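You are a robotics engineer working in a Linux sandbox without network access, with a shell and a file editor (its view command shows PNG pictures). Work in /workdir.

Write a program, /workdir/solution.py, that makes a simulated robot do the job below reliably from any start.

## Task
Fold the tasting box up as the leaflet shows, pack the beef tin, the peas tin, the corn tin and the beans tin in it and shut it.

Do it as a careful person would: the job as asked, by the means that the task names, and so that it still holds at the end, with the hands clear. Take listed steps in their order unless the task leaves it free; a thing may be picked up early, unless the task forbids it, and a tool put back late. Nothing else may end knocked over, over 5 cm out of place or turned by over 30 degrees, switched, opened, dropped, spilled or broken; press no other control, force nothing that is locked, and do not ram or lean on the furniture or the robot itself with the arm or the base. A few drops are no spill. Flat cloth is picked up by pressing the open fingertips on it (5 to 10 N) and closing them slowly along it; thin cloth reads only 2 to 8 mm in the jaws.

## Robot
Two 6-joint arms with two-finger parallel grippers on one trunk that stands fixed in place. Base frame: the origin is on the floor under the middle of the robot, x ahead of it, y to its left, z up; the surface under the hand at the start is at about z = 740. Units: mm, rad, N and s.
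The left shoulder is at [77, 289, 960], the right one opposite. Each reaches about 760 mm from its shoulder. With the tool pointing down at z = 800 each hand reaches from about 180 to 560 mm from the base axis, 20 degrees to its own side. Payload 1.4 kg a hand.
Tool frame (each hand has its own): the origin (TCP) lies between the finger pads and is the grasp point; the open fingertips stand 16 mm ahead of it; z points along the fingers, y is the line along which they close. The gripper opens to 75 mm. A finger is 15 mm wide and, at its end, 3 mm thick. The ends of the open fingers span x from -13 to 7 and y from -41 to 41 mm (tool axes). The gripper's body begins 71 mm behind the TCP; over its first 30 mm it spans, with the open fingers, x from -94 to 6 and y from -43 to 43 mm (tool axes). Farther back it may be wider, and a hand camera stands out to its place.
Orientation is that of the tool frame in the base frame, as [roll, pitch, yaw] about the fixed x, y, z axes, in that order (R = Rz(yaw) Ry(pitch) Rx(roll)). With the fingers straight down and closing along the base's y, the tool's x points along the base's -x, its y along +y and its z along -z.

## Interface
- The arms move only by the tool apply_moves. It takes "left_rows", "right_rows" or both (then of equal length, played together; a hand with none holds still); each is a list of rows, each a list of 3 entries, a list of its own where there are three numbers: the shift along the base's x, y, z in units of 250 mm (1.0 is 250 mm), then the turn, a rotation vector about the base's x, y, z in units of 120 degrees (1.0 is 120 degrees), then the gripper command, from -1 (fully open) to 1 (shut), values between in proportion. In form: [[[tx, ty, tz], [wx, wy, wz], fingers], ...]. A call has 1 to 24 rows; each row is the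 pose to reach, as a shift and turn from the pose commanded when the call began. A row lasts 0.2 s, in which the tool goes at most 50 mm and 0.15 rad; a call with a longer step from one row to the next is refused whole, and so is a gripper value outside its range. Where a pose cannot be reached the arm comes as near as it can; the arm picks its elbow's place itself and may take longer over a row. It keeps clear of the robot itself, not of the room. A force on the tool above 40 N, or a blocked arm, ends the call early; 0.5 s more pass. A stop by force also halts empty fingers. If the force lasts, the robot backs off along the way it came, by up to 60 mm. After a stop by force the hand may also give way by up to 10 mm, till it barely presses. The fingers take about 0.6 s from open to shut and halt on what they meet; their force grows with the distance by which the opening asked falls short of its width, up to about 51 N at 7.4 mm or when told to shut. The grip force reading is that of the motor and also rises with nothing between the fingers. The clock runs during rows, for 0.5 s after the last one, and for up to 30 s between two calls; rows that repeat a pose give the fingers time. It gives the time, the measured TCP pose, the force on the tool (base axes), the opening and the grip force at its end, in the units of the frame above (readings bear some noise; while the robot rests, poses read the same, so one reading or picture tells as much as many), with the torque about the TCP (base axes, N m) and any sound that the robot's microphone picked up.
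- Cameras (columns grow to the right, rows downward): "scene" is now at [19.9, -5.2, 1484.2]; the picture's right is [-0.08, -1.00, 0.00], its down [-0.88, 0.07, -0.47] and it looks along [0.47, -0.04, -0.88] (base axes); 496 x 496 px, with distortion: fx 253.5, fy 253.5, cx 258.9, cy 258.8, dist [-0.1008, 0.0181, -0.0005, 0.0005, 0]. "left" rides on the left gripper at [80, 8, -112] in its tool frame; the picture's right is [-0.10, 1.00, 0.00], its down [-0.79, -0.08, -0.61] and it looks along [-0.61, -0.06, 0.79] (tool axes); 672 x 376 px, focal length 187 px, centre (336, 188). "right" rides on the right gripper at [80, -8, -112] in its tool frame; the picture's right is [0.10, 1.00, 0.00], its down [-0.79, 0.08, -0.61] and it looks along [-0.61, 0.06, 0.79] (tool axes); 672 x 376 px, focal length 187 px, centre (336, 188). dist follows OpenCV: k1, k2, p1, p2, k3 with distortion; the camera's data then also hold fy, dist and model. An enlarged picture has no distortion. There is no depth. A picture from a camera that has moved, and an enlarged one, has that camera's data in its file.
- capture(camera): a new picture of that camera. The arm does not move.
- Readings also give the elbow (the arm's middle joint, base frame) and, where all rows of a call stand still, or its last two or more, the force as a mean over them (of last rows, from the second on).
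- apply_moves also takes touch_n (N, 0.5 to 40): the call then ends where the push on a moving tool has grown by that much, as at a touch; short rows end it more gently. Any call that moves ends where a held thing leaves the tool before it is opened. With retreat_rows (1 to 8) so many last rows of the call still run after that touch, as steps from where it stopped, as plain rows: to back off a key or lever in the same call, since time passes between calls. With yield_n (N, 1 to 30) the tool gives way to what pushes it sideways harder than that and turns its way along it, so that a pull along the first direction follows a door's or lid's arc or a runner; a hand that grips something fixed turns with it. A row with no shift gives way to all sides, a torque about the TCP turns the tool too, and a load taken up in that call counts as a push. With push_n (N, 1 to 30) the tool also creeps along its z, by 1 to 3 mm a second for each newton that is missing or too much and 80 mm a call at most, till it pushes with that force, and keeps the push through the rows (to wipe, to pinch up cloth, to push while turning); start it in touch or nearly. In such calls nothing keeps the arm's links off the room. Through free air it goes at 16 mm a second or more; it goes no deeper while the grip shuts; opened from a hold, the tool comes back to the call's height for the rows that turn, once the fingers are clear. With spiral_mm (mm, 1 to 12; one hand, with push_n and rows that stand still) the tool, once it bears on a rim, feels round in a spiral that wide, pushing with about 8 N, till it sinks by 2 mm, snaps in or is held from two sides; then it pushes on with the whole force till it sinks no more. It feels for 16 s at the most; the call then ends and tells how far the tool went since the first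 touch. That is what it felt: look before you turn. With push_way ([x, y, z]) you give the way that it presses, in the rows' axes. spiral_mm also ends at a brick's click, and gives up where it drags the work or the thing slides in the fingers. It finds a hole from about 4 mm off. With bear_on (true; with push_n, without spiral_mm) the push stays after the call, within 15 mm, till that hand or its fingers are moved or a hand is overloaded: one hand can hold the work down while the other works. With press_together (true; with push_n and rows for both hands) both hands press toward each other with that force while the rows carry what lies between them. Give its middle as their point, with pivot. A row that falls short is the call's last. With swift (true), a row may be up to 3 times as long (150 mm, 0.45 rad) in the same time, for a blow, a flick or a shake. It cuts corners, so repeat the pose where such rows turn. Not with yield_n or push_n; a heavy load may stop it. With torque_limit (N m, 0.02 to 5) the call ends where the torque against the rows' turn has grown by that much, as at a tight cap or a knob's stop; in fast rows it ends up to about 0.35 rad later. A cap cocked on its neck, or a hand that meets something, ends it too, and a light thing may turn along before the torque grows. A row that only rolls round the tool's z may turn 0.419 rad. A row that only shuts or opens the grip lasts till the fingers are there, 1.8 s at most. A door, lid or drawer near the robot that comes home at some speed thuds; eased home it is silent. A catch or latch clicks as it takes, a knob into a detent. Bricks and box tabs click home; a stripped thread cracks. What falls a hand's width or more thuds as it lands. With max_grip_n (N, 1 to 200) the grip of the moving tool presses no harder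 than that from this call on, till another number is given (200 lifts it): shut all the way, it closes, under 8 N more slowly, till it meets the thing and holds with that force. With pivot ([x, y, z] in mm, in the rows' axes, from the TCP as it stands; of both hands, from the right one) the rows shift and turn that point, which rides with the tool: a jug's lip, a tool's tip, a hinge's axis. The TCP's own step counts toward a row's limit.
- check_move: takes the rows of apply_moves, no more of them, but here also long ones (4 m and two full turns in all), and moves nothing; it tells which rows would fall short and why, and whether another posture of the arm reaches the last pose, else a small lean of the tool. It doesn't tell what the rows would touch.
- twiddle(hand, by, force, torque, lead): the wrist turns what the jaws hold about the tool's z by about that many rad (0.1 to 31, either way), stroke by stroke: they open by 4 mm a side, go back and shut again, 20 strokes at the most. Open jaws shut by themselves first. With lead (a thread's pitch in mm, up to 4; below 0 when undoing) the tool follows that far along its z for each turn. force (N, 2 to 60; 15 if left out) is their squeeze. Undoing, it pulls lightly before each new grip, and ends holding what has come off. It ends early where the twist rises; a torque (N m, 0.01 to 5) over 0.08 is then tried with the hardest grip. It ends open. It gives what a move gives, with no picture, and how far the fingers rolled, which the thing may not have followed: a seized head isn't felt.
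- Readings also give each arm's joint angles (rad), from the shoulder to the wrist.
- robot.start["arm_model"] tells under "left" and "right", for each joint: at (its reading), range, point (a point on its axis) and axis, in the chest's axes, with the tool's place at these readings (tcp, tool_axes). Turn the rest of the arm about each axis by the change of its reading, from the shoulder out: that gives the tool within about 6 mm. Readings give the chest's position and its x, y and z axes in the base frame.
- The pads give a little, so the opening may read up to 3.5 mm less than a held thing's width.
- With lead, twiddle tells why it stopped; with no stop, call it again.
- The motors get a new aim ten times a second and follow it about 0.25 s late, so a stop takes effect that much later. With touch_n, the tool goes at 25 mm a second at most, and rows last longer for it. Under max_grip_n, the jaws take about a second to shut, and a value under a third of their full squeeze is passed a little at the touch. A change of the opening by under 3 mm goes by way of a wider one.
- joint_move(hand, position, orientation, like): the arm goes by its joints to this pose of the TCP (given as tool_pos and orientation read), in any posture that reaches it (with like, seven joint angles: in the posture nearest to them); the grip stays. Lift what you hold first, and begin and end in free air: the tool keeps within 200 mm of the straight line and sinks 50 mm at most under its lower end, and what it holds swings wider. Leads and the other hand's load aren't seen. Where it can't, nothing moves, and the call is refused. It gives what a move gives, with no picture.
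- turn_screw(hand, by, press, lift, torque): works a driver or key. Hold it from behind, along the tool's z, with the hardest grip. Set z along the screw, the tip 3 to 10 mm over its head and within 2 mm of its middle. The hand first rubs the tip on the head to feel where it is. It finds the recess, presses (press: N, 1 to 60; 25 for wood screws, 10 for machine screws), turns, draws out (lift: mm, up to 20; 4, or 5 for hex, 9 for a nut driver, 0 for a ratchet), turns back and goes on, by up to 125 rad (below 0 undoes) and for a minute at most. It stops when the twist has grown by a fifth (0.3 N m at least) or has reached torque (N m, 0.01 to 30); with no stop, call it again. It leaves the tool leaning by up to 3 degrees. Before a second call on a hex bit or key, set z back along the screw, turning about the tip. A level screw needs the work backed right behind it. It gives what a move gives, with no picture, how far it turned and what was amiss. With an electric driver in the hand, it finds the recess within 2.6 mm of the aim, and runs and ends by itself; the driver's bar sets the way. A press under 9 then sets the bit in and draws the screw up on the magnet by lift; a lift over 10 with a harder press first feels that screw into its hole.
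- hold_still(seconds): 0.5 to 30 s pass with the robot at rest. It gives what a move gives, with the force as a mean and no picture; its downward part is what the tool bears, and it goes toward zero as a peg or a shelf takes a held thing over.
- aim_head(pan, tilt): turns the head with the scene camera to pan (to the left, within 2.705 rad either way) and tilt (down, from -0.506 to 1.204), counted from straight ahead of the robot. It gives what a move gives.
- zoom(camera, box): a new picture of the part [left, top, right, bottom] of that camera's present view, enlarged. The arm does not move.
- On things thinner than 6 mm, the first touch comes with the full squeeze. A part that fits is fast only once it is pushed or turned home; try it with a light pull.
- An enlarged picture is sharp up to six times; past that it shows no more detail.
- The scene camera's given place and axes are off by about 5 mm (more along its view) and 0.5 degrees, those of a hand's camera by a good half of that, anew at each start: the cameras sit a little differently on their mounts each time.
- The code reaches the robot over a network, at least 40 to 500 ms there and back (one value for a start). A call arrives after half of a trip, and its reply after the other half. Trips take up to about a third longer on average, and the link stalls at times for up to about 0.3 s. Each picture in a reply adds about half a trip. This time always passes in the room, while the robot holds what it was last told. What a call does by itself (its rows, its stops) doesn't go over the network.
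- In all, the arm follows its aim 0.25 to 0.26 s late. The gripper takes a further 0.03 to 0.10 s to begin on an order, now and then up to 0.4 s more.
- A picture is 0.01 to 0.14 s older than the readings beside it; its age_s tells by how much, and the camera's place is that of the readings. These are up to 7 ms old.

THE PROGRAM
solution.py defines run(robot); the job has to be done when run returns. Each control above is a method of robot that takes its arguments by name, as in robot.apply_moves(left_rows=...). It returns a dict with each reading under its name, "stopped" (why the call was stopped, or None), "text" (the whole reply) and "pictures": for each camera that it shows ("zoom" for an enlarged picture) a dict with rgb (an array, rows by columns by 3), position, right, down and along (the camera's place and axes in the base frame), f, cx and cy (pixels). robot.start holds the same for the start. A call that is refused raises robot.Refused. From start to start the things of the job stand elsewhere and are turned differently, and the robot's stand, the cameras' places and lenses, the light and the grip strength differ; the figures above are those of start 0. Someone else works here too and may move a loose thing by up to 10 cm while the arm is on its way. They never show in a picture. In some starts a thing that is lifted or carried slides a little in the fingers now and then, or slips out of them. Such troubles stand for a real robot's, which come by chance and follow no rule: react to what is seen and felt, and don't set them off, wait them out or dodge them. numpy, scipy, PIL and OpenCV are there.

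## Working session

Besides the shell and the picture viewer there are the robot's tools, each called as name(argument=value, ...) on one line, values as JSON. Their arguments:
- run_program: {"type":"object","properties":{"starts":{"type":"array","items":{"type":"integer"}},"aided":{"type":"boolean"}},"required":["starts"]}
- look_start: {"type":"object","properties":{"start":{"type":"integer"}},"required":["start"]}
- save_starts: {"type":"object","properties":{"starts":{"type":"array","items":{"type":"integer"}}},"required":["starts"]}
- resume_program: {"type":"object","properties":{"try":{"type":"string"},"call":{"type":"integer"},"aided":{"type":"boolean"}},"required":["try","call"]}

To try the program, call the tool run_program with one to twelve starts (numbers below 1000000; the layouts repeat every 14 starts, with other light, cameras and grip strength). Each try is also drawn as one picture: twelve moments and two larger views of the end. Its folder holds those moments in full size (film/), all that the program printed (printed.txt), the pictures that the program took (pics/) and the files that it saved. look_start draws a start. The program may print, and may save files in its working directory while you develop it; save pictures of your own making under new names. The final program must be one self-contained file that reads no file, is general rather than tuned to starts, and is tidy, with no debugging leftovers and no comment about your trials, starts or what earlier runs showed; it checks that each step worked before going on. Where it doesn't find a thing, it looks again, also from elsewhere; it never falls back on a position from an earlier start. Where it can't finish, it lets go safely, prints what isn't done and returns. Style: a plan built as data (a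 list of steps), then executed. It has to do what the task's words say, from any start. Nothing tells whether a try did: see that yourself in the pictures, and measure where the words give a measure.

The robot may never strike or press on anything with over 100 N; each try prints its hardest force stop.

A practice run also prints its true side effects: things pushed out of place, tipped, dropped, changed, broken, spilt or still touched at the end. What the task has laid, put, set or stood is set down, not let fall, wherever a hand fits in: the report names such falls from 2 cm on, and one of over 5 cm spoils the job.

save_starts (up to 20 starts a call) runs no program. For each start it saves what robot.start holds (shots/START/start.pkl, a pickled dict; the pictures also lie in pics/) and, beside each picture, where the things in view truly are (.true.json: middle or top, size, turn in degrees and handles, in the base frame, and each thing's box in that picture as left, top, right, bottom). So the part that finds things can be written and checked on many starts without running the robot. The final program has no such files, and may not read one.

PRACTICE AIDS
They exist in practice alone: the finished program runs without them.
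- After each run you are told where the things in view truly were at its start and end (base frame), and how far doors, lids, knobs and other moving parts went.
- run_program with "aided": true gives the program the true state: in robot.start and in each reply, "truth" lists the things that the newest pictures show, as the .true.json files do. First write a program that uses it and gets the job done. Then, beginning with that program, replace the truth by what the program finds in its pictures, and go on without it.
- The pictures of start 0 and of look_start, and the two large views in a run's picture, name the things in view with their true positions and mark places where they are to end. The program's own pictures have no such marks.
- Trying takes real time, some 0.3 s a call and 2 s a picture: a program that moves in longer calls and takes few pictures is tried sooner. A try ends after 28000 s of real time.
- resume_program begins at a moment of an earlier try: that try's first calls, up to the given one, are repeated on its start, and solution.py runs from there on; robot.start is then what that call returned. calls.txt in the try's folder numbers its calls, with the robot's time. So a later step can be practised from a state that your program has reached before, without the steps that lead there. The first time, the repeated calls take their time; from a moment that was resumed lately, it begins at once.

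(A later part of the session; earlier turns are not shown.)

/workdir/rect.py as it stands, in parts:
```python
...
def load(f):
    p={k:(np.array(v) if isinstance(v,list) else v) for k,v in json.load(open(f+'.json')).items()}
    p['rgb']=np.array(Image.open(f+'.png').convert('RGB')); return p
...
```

```bash
cd /workdir && cat lib.py && ls && ls runs
```

```text
import numpy as np, cv2, time, pickle
from PIL import Image
from scipy.spatial.transform import Rotation as Ro
np.set_printoptions(precision=1, suppress=True, linewidth=200)
LOG=open("log.txt","w")
def log(*a): print(*a,file=LOG,flush=True)
HANDS=("left","right")
def unit(v): v=np.array(v,float); return v/np.linalg.norm(v)
def frame(z,x):
    z=unit(z); x=np.array(x,float); x=unit(x-z*(x@z)); return np.array([x,np.cross(z,x),z]).T
def rot(axis,deg): return Ro.from_rotvec(unit(axis)*np.radians(deg)).as_matrix()
def rv(R): return Ro.from_matrix(R).as_rotvec()
def proj(p,X):
    d=np.asarray(X,float)-p['position']; z=d@p['along']; x=(d@p['right'])/z; y=(d@p['down'])/z
    if 'dist' in p:
        k1,k2,p1,p2,k3=p['dist']; r=x*x+y*y; s=1+k1*r+k2*r*r+k3*r**3
        x,y=x*s+2*p1*x*y+p2*(r+2*x*x), y*s+p1*(r+2*y*y)+2*p2*x*y
    return np.stack([p['cx']+p['f']*x, p['cy']+p.get('fy',p['f'])*y],-1)
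JOINTS=[0,1,3,4,5,6]
def spin(a,t):
    K=np.array([[0,-a[2],a[1]],[a[2],0,-a[0]],[-a[1],a[0],0]]); return np.eye(3)+np.sin(t)*K+(1-np.cos(t))*K@K
class Arm:
    def __init__(s,m,chest=(0,0,960.)):
        s.at=np.array(m["at"])[JOINTS]; s.range=np.array(m["range"])[JOINTS]
        s.pt=np.array(m["point"])[JOINTS]+chest; s.ax=np.array([unit(a) for a in np.array(m["axis"])[JOINTS]])
        s.tcp=np.array(m["tcp"])+chest; s.R=Ro.from_matrix(np.array(m["tool_axes"]).T).as_matrix()
    def chain(s,q):
        R=np.eye(3); t=np.zeros(3); P=[]; A=[]
        for i in range(6):
            P.append(R@s.pt[i]+t); A.append(R@s.ax[i]); D=spin(A[-1],q[i]-s.at[i]); t=P[-1]+D@(t-P[-1]); R=D@R
        return R@s.tcp+t,R@s.R,np.array(P),np.array(A)
    def fk(s,q): return s.chain(q)[:2]
    def jac(s,q,at=None):
        p,R,P,A=s.chain(q); return np.vstack([np.cross(A,(p if at is None else at)-P).T,A.T])
    def ik(s,p,R,q=None,n=40,margin=0.0):
        q=np.array([0.4,0.8,1.4,0.9,1.57,0.4] if q is None else q,float); w=np.array([1,1,1,200,200,200.])
        for _ in range(n):
            p0,R0,P,A=s.chain(q); e=np.r_[p-p0,rv(R@R0.T)]*w
            if np.linalg.norm(e)<0.02: break
            J=np.vstack([np.cross(A,p0-P).T,A.T])*w[:,None]
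            d=np.linalg.solve(J.T@J+30*np.eye(6),J.T@e); d*=min(1,0.4/np.abs(d).max())
            q=np.clip(q+d,s.range[:,0]+margin,s.range[:,1]-margin)
        return q,np.linalg.norm(e)
class Bot:
    def __init__(s,robot):
        s.robot=robot; s.r=robot.start; s.scene=robot.start["pictures"].get("scene")
        s.cmd={h:s.pose(h) for h in HANDS}
        s.grip={h:1-2*min(75,s.r[h+"_opening"])/75 for h in HANDS}
        s.truth={}; s.note(s.r); s.n=0
        s.O=np.zeros(3); s.B=np.eye(3); s.rec=[]; s.arm={h:Arm(robot.start['arm_model'][h]) for h in HANDS}
    def note(s,r):
        if "time" in r and "left_tool_pos" in r: s.r=r
        for t in r.get("truth",[]) or []: s.truth[t["name"].replace("tasting box ","")]=t
        s.seen=[t["name"].replace("tasting box ","") for t in r.get("truth",[]) or []]
        return r
    def boxframe(s):
        b=s.truth["tasting box"]; s.O=np.array([b["centre"][0],b["centre"][1],740.]); s.B=rot([0,0,1],b["yaw"])
    def W(s,u,v,w): return s.O+s.B@np.array([u,v,w],float)
    def F(s,z,x): return s.B@frame(z,x)
    def loc(s,p): return s.B.T@(p-s.O)
    def pose(s,h): return np.array(s.r[h+"_tool_pos"],float), Ro.from_euler('xyz',s.r[h+"_orientation"]).as_matrix()
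    def angles(s):
        ab=lambda n:''.join(w[0] for w in n.split()).upper() if n not in("lid",) else "LID"
        b=s.truth.get("tasting box")
        return " ".join("%s=%.0f"%(ab(n),t["now"]) for n,t in sorted(s.truth.items()) if "now" in t and n in s.seen and abs(t["now"])>0.6)+(" box %s y%.0f t%s"%(s.loc(np.array(b["centre"])),b["yaw"],b["tilt"]) if b else "")
    def show(s,tag,hands=HANDS):
        o="[%d] %s:"%(s.n,tag)
        for h in hands:
            p,R=s.pose(h); o+=" %s p%s e%s F%s"%(h[0],s.loc(p),s.B.T@(p-s.cmd[h][0]),s.B.T@np.array(s.r[h+"_force"]))
        log(o,"|",s.angles(),("STOP "+str(s.r["stopped"])[8:70]) if s.r.get("stopped") else "", s.r.get("sound","") )
    def call(s,name,**kw):
        s.n+=1
        return s.note(getattr(s.robot,name)(**kw))
    def go(s,left=None,right=None,step=40,turn=0.13,rest=0,**kw):
        """each of left/right: list of (p,R,grip) way points (None keeps)"""
        way={h:(w if isinstance(w,list) else [w]) for h,w in (("left",left),("right",right)) if w is not None}
        n=max(len(w) for w in way.values()); cur={h:(*s.cmd[h],s.grip[h]) for h in way}; rows={h:[] for h in way}
        for i in range(n):
            nxt={}
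            for h,w in way.items():
                t=list(w[min(i,len(w)-1)])+[None]*2
                nxt[h]=tuple(cur[h][k] if t[k] is None else t[k] for k in range(3))
            m=max(max(np.linalg.norm(nxt[h][0]-cur[h][0])/step,np.linalg.norm(rv(nxt[h][1]@cur[h][1].T))/turn) for h in way)
            m=max(1,int(np.ceil(m-1e-6)))
            for h in way:
                (p0,R0,g0),(p1,R1,g1)=cur[h],nxt[h]; w=rv(R1@R0.T)
                for k in range(1,m+1): rows[h].append((p0+(p1-p0)*k/m,Ro.from_rotvec(w*k/m).as_matrix()@R0,g0+(g1-g0)*k/m))
            cur=nxt
        for h in way: rows[h]+=[rows[h][-1]]*rest
        N=len(next(iter(rows.values())))
        for a in range(0,N,24):
            args={h+"_rows":[[((p-s.cmd[h][0])/250).tolist(),(rv(R@s.cmd[h][1].T)/np.radians(120)).tolist(),float(np.clip(g,-1,1))] for p,R,g in rows[h][a:a+24]] for h in way}
            r=s.call("apply_moves",**args,**kw)
            for h in way:
                p,R,g=rows[h][a:a+24][-1]; s.cmd[h]=(p,R); s.grip[h]=g
            if r["stopped"]:
                for h in way: s.cmd[h]=s.pose(h)
                return r
        return r
    def keep(s,tag,pic=None):
        s.rec.append(dict(tag=tag,r={k:v for k,v in s.r.items() if k not in('pictures','text')},cmd=dict(s.cmd),pic=pic,truth=dict(s.truth)))
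    def dump(s): pickle.dump(dict(rec=s.rec,model=s.robot.start['arm_model']),open('rec.pkl','wb'))
    def jm(s,h,p,R,**kw):
        r=s.call("joint_move",hand=h,position=list(map(float,p)),orientation=Ro.from_matrix(R).as_euler('xyz').tolist(),**kw); s.cmd[h]=(np.array(p,float),R); return r
    def snap(s,name,at=None,half=70,cam="scene"):
        if cam=="scene":
            if s.scene is None: s.scene=s.call("capture",camera="scene")["pictures"]["scene"]
            u,v=proj(s.scene,s.O if at is None else at); r=s.call("zoom",camera="scene",box=[int(u-half),int(v-half),int(u+half),int(v+half)]); p=r["pictures"]["zoom"]
        else: p=s.call("capture",camera=cam)["pictures"][cam]
        Image.fromarray(p["rgb"]).save("s%03d_%s.png"%(s.n,name)); return p
__pycache__
an1.py
an2.py
an3.py
e1.py
e2.py
geo.py
kin.py
last.sh
lib.py
mk.sh
mont.py
outl.py
pics
plot.py
rect.py
runs
shots
solution.py
start0
002_start1
003_start2
004_start2
005_start10
006_start10
007_start10
008_start10
009_start10
010_start10
011_start10
012_start10
013_start10
014_start10
015_start10
016_start10
016_start5
```

```bash
cd /workdir && cat e1.py e2.py outl.py an3.py mk.sh last.sh mont.py
```

```text
def run(robot):
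    b=Bot(robot); b.boxframe(); W=b.W
    RL=b.F([0.5,0,-1],[0,-1,0]); RR=b.F([-0.25,0,-1],[0,-1,0])
    pad=np.array([0,-37.5,16]); T=lambda u,v,w,R=RR: W(u,v,w)-R@pad
    b.go(left=(W(-70,0,80),RL,1),right=(T(146,0,60),RR,-1))
    b.go(left=(W(-70,0,25),),right=(T(143,0,10),),rest=2)
    b.go(left=(None,),rest=3,push_n=20,push_way=[0,0,-1],bear_on=True); b.cmd["left"]=b.pose("left")
    for k in range(3):
        b.go(right=[(T(143,0,10),),(T(143,0,-5),)],step=8,rest=1)
        r=b.go(right=(T(97,0,-3),),step=6)
        b.go(right=[(T(90,0,20),),(T(82,0,32),)],step=25); b.show("a",["right"])
        if b.truth["right side"]["now"]>25: break
        b.go(right=(T(143,0,32),)); b.show("off",["right"])
    b.go(right=(T(70,0,34),)); b.show("b",["right"])
    b.go(right=(T(135,0,34),)); b.show("off",[])
    b.go(right=(T(70,0,34),)); b.show("b",["right"])
    b.call("hold_still",seconds=20); b.show("held",["right"])
    b.go(right=(T(135,0,34),)); b.show("off",[])
    b.go(right=(T(140,0,70),))
    R=b.F([-0.6,0,-0.8],[0,-1,0]); pad[1]=0
    b.go(right=(T(150,0,70,R),R,1),rest=2)
    b.go(right=(T(150,0,18,R),R),rest=2); b.show("low",["right"])
    for u,w in ((70,30),(60,30),(50,26),(45,20),(45,12),(48,5)):
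        b.go(right=[(T(110,0,20,R),),(T(80,0,33,R),),(T(u,0,w,R),)],step=15,rest=1); b.show("fold",["right"])
        b.go(right=[(T(70,0,33,R),),(T(135,0,20,R),)]); b.show("   off",[])
    for i in range(3):
        b.call("hold_still",seconds=15); b.show("15s",[])
    b.snap("end",W(100,0,0),42)
def run(robot):
    b=Bot(robot); b.boxframe(); W=b.W; rng=np.random.default_rng(1)
    b.go(left=(np.array([300,400,980.]),None,1),right=(np.array([300,-400,980.]),None,1))
    for h,sg in (("right",1),("left",-1)):
        n=0
        while n<26:
            u,v,w=rng.uniform(-20,130),rng.uniform(-130,110),rng.uniform(35,110); a=np.radians(-150+n*7.5+rng.uniform(-10,10))
            z=np.array([rng.uniform(-.9,.2),rng.uniform(-.3,.7),-1]); x=np.array([np.cos(a),np.sin(a),0])
            m=np.array([sg,1,1]); R=b.F(z*m,x*m); p=W(sg*u,v,w)-R@[0,0,16]
            q,err=b.arm[h].ik(p,R,np.array(b.r[h+"_joint angles"])[JOINTS],margin=0.1)
            cam=p+R@[100,0,-130]
            if err>0.5 or cam[2]<790 or (p+R@[-94,0,-65])[2]<785 or cam[0]<190: continue
            n+=1
            b.go(**{h:(p,R)},rest=2); b.keep(h+" air",b.call("capture",camera=h)["pictures"][h])
        b.keep(h+" shut",b.call("zoom",camera=h,box=[280,135,392,198])["pictures"]["zoom"])
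        b.go(**{h:[(b.cmd[h][0]*[1,1,0]+[0,0,920],),(np.array([300,-sg*400,980.]),frame([0,0,-1],[-1,0,0]),-1)]},rest=2)
        b.keep(h+" open",b.call("zoom",camera=h,box=[260,130,412,215])["pictures"]["zoom"])
    u0,v0=proj(b.scene,W(0,50,0)); b.keep("all scene",b.call("zoom",camera="scene",box=[int(u0-90),int(v0-90),int(u0+90),int(v0+90)])["pictures"]["zoom"])
    b.dump(); b.show("end")
HALF=[(0,-171.5),(30,-171.5),(32,-174.5),(62,-174.5),(64,-171.5),(80,-171.5),(83,-122),(87,-122),(87,-100),(89,-100),(89,-129.5),(121,-129.5),(131.5,-110),(131.5,-71),(133.5,-71),(133.5,71),(131.5,71),(131.5,104.5),(121,124),(89,124),(89,126),(97,130),(105,139),(113,152),(120,167),(120,236),(82,250),(82,257),(76,257),(65,296),(0,296)]
OUT=np.array(HALF+[(-u,v) for u,v in HALF[-2:0:-1]],float)
def samples(poly,step=4,minlen=12):
    P=[];N=[]
    for a,b in zip(poly,np.roll(poly,-1,0)):
        L=np.linalg.norm(b-a)
        if L<minlen or abs(abs(a[0])-88)<1.5 and abs(abs(b[0])-88)<1.5: continue
        d=(b-a)/L
        for t in np.linspace(2.5,L-2.5,max(2,int(L/step))): P.append(a+d*t); N.append([d[1],-d[0]])
    return np.array(P),np.array(N)
def brown(rgb):
    f=cv2.GaussianBlur(rgb.astype(np.float32),(0,0),0.6); return np.log((f[...,0]+8)/(f[...,2]+8)), f.mean(2)
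def edges(p,X,Xn,reach):
    ch,lum=brown(p['rgb']); uv=proj(p,X); n=proj(p,Xn)-uv
    t=np.arange(-reach-3,reach+3.01,0.5); n/=np.linalg.norm(n,axis=1)[:,None]
    S=(uv[:,None]+n[:,None]*t[None,:,None]-0.5).astype(np.float32)
    f=cv2.GaussianBlur(p['rgb'].astype(np.float32),(0,0),0.6)
    g=cv2.remap(f[...,2],S[...,0],S[...,1],cv2.INTER_LINEAR,borderValue=0); c=cv2.remap(ch,S[...,0],S[...,1],cv2.INTER_LINEAR,borderValue=0); l=cv2.remap(lum,S[...,0],S[...,1],cv2.INTER_LINEAR,borderValue=0)
    d=(g[:,7:-5]-g[:,5:-7]); ok=(c[:,:-12]-c[:,12:]>0.2)&(l[:,:-12]>45)&(l[:,12:]>60); d=d*ok
    k=d.argmax(1); good=(d.max(1)>5)&((X-p['position'])@p['along']>20)
    return uv+n*t[6:-6][k][:,None],n,good
def fitcam(p,O,B):
    from scipy.optimize import least_squares
    P,N=samples(OUT); X=O+np.c_[P,np.full(len(P),2.5)]@B.T; Tn=np.c_[-N[:,1],N[:,0],np.zeros(len(P))]@B.T; Xn=X+np.c_[N,np.zeros(len(P))]@B.T
    def cam(x):
        D=Ro.from_rotvec(x[3:]/100).as_matrix(); q=dict(p); q['position']=p['position']+x[:3]
        for k in('right','down','along'): q[k]=D@p[k]
        return q
    x=np.zeros(6)
    for reach in (25,15,8,4,3):
        q=cam(x); tg=proj(q,X+Tn)-proj(q,X); n=np.c_[tg[:,1],-tg[:,0]]; n/=np.linalg.norm(n,axis=1)[:,None]; n*=np.sign(((proj(q,Xn)-proj(q,X))*n).sum(1))[:,None]
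        m,_,g=edges(q,X,Xn,reach)
        f=lambda x:np.r_[((proj(cam(x),X[g])-m[g])*n[g]).sum(1),x*0.03]
        s=least_squares(f,x,loss='cauchy',f_scale=max(0.5,reach/6)); x=s.x
    return x,cam(x),g.sum(),np.median(np.abs(s.fun)),m[g]
import sys,glob
exec(open('lib.py').read().replace('open("log.txt","w")','sys.stdout')); exec(open('outl.py').read())
d=pickle.load(open(sorted(glob.glob('runs/*/rec.pkl'))[-1],'rb'))
for i,e in enumerate(d['rec']):
    if not e['pic']: continue
    h,k=e['tag'].split(); p=e['pic']; r=e['r']; b=e['truth']['tasting box']; O=np.array(b['centre'][:2]+[740.]); B=rot([0,0,1],b['yaw'])
    if k=='air':continue
    x,q,n,res,m=fitcam(p,O,B)
    R=Ro.from_euler('xyz',r[h+'_orientation']).as_matrix(); tip=r[h+'_tool_pos']+R@[0,0,16]; D=Ro.from_rotvec(x[3:]/100).as_matrix()
    if k=='scene':
        if i%3==0: print('    scene',x[:3],np.degrees(x[3:]/100),n,'%.2f'%res)
        continue
    true=q['position']+D@(tip-p['position'])
    print(i,e['tag'],'tip err',true-tip,'z %.1f'%(true[2]-740),'rot(base)',np.degrees(x[3:]/100),'rot(tool)',R.T@np.degrees(x[3:]/100),n,'%.2f'%res)
#!/bin/bash
cd /workdir; cat lib.py "$@" > solution.py; python3 -m py_compile solution.py
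#!/bin/bash
# last.sh [cols size] : log of the newest run + montage of its snaps
cd /workdir; d=$(ls -d runs/* | sort -V | tail -1); echo $d; cat $d/log.txt 2>/dev/null
ls $d/s[0-9]*.png >/dev/null 2>&1 && python3 mont.py ${1:-3} ${2:-0} $d/s[0-9]*.png
exit 0
import sys
from PIL import Image, ImageDraw
def mont(files,out,cols=2,size=None):
    ims=[Image.open(f).convert('RGB') for f in files]
    if size: ims=[im.resize((size,int(im.height*size/im.width)),Image.LANCZOS) for im in ims]
    w=max(i.width for i in ims); h=max(i.height for i in ims)
    W=Image.new('RGB',(w*cols,h*((len(ims)+cols-1)//cols)))
    for i,(im,f) in enumerate(zip(ims,files)):
        ImageDraw.Draw(im).text((3,3),f.split('/')[-1][:-4],fill=(255,255,0))
        W.paste(im,((i%cols)*w,(i//cols)*h))
    W.save(out)
if __name__=='__main__':
    mont(sys.argv[3:],'pics/m.png',int(sys.argv[1]),int(sys.argv[2]) or None)
```

View /workdir/start0/pics/000_scene.png

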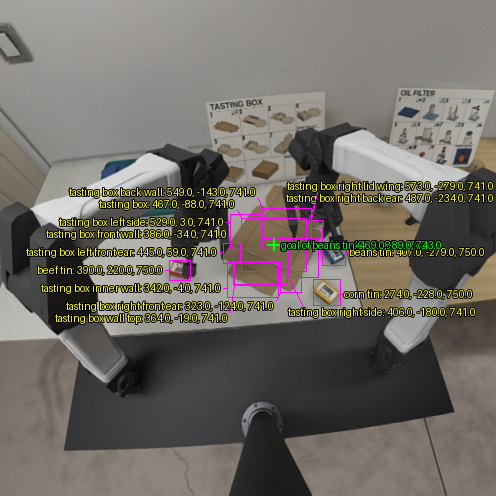

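```bash
cd /workdir && ls pics runs/002_start1 runs/002_start1/pics runs/015_start10 runs/015_start10/film; python3 -c "
import pickle,json
d=pickle.load(open('shots/10/start.pkl','rb'))
print(d.keys())
print(json.dumps(json.load(open([f for f in __import__('glob').glob('shots/10/pics/*scene*.true.json')][0])))[:6000])
"
```

```text
pics:
all.png
blank_rect.png
leaf.png
m.png
m2.png

runs/002_start1:
pics

runs/002_start1/pics:
000_left.json
000_left.png
000_right.json
000_right.png
000_scene.json
000_scene.png

runs/015_start10:
calls.txt
film
film.png
log.txt
pics
printed.txt
s034_end.png
solution.py

runs/015_start10/film:
00_0s.png
01_6s.png
02_12s.png
03_18s.png
04_38s.png
05_46s.png
06_53s.png
07_60s.png
08_80s.png
09_96s.png
10_111s.png
11_112s.png
dict_keys(['stopped', 'text', 'time', 'left_tool_pos', 'left_orientation', 'left_force', 'left_torque', 'left_opening', 'left_gripper_force', 'left_joint angles', 'left_elbow', 'right_tool_pos', 'right_orientation', 'right_force', 'right_torque', 'right_opening', 'right_gripper_force', 'right_joint angles', 'right_elbow', 'chest position', 'chest axes', 'head pan, tilt', 'pictures', 'arm_model'])
{"time_s": 0.0, "things": [{"name": "tasting box", "centre": [403.0, 40.0, 741.0], "size": [173.0, 148.0, 3.0], "yaw": -86.0, "tilt": 0, "foot_top_z": [740.0, 743.0], "box": [218, 220, 279, 267]}, {"name": "beef tin", "centre": [214.0, 257.0, 750.0], "size": [66.0, 52.0, 20.0], "yaw": 88.0, "tilt": 0, "foot_top_z": [740.0, 760.0], "box": [150, 294, 178, 313]}, {"name": "tasting box inside", "top": [405.0, 40.0, 743.0], "size": [146.0, 111.0], "yaw": -86.0}, {"name": "peas tin", "centre": [488.0, 292.0, 750.0], "size": [66.0, 52.0, 20.0], "yaw": 14.0, "tilt": 0, "foot_top_z": [740.0, 760.0], "box": [158, 207, 175, 228]}, {"name":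 "corn tin", "centre": [229.0, -272.0, 750.0], "size": [66.0, 52.0, 20.0], "yaw": -59.0, "tilt": 0, "foot_top_z": [740.0, 760.0], "box": [346, 286, 378, 315]}, {"name": "beans tin", "centre": [345.0, -193.0, 750.0], "size": [66.0, 52.0, 20.0], "yaw": -159.0, "tilt": 0, "foot_top_z": [740.0, 760.0], "box": [316, 247, 343, 274]}, {"name": "tasting box right front ear", "centre": [311.0, -77.0, 741.0], "handles": [[288.0, -74.0, 741.0]], "moves": "turns", "axis": [-0.07, 1.0, 0.0], "pivot": [340.0, -75.0, 741.0], "now": -0.0, "shut_open": [90.0, 0.0], "box": [280, 263, 296, 284]}, {"name": "tasting box right side", "centre": [410.0, -70.0, 741.0], "moves": "turns", "axis": [-1.0, -0.07, 0.0], "pivot": [409.0, -47.0, 741.0], "now": 0.0, "shut_open": [90.0, 0.0], "box": [275, 219, 295, 264]}, {"name": "tasting box left front ear", "centre": [296.0, 143.0, 741.0], "handles": [[274.0, 132.0, 741.0]], "moves": "turns", "axis": [-0.07, 1.0, 0.0], "pivot": [325.0, 146.0, 741.0], "now": -0.0, "shut_open": [90.0, 0.0], "box": [201, 266, 217, 288]}, {"name": "tasting box right back ear", "centre": [507.0, -63.0, 741.0], "handles": [[527.0, -58.0, 741.0]], "moves": "turns", "axis": [0.07, -1.0, 0.0], "pivot": [481.0, -66.0, 741.0], "now": 0.0, "shut_open": [90.0, 0.0], "box": [274, 205, 290, 220]}, {"name": "tasting box left side", "centre": [396.0, 150.0, 741.0], "moves": "turns", "axis": [1.0, 0.07, 0.0], "pivot": [397.0, 126.0, 741.0], "now": 0.0, "shut_open": [90.0, 0.0], "box": [201, 223, 218, 267]}, {"name": "tasting box front wall", "centre": [306.0, 33.0, 741.0], "moves": "turns", "axis": [-0.07, 1.0, 0.0], "pivot": [329.0, 35.0, 741.0], "now": -0.0, "shut_open": [90.0, 0.0], "box": [218, 265, 281, 284]}, {"name": "tasting box wall top", "centre": [279.0, 31.0, 741.0], "moves":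 "turns", "axis": [-0.07, 1.0, 0.0], "pivot": [282.0, 32.0, 741.0], "now": -0.0, "shut_open": [90.0, 0.0], "box": [219, 280, 280, 286]}, {"name": "tasting box inner wall", "centre": [252.0, 30.0, 741.0], "handles": [[237.0, 29.0, 741.0]], "moves": "turns", "axis": [-0.07, 1.0, 0.0], "pivot": [276.0, 31.0, 741.0], "now": 0.0, "shut_open": [90.0, 0.0], "box": [219, 283, 280, 303]}, {"name": "tasting box back wall", "centre": [501.0, 46.0, 741.0], "moves": "turns", "axis": [0.07, -1.0, 0.0], "pivot": [477.0, 45.0, 741.0], "now": -0.0, "shut_open": [90.0, 0.0], "box": [218, 207, 275, 223]}, {"name": "tasting box left back ear", "centre": [493.0, 156.0, 741.0], "handles": [[513.0, 148.0, 741.0]], "moves": "turns", "axis": [0.07, -1.0, 0.0], "pivot": [466.0, 155.0, 741.0], "now": 0.0, "shut_open": [90.0, 0.0], "box": [203, 209, 217, 224]}]}
```

View /workdir/pics/leaf.png

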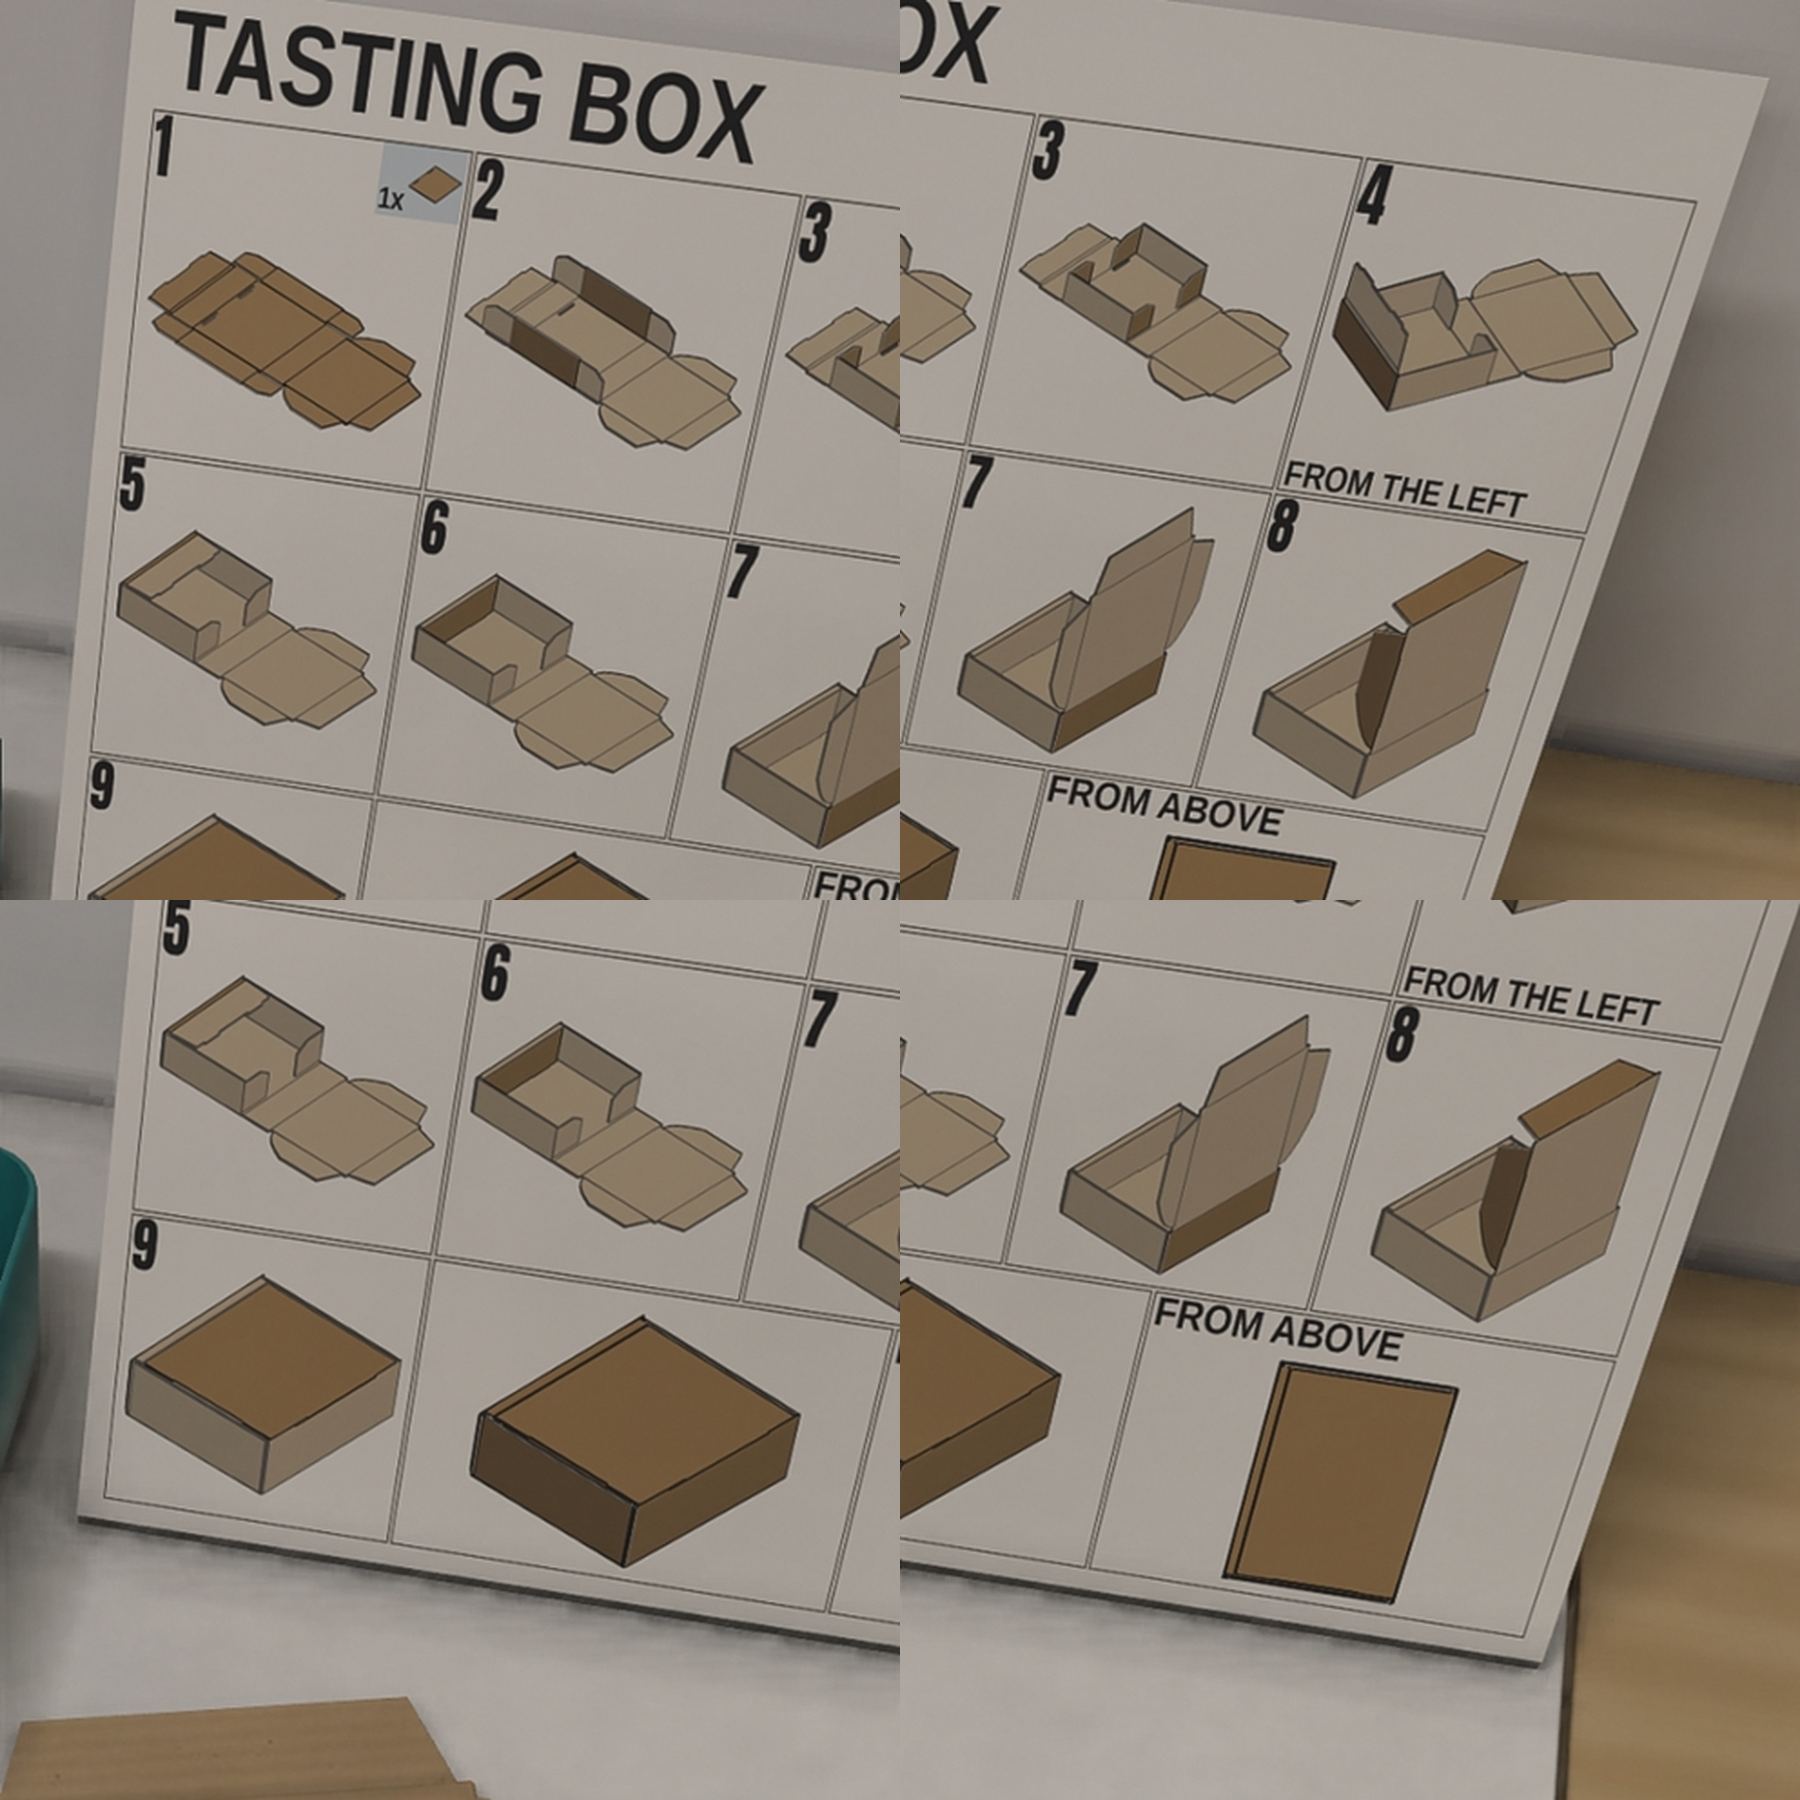

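View /workdir/runs/015_start10/film.png

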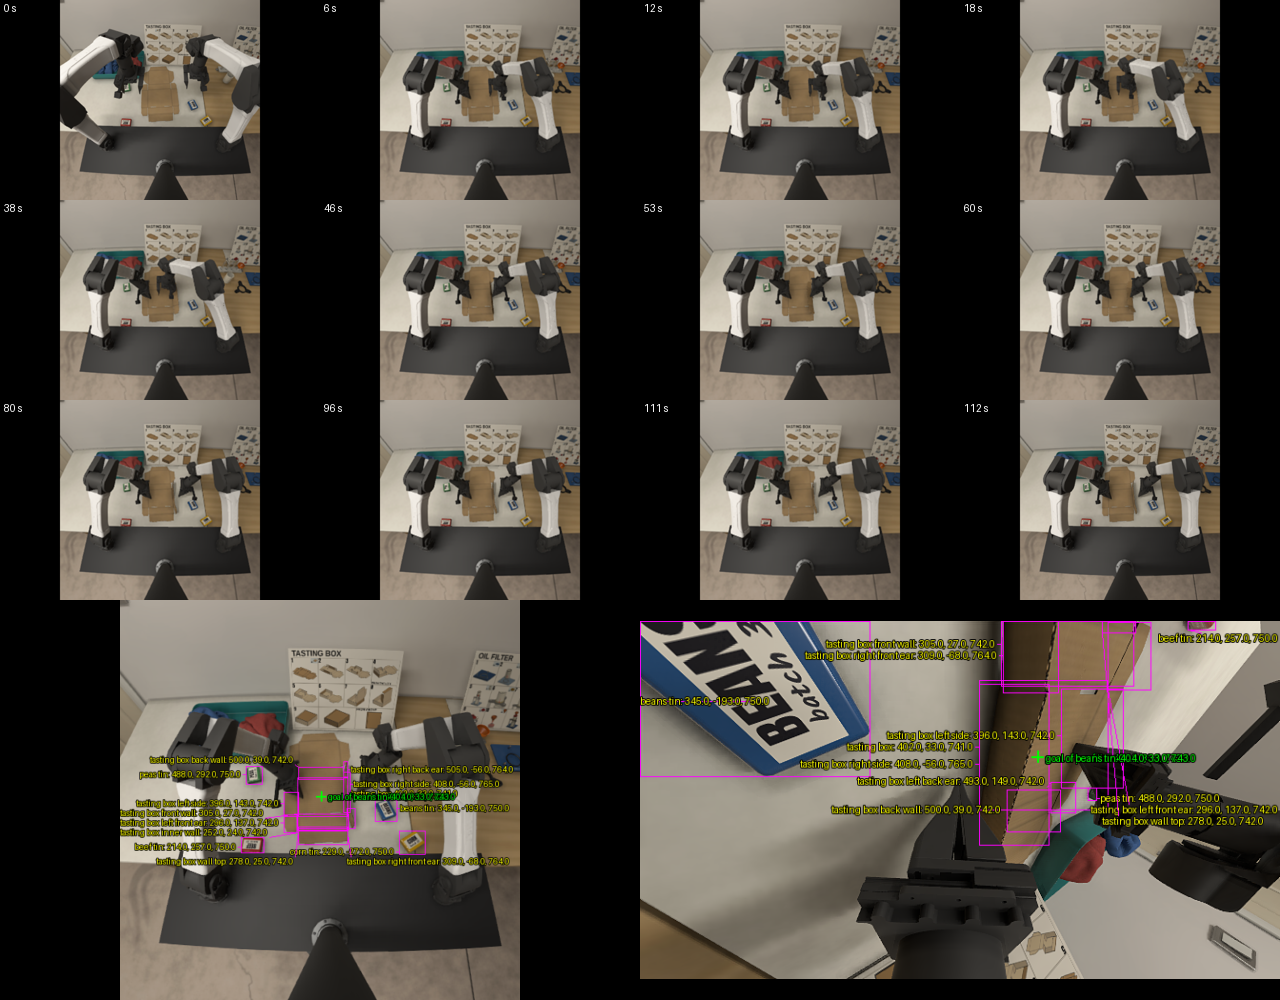

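```bash
cd /workdir && cat runs/015_start10/printed.txt | cut -c1-1500 | head -60
```

```text
(no output)
```

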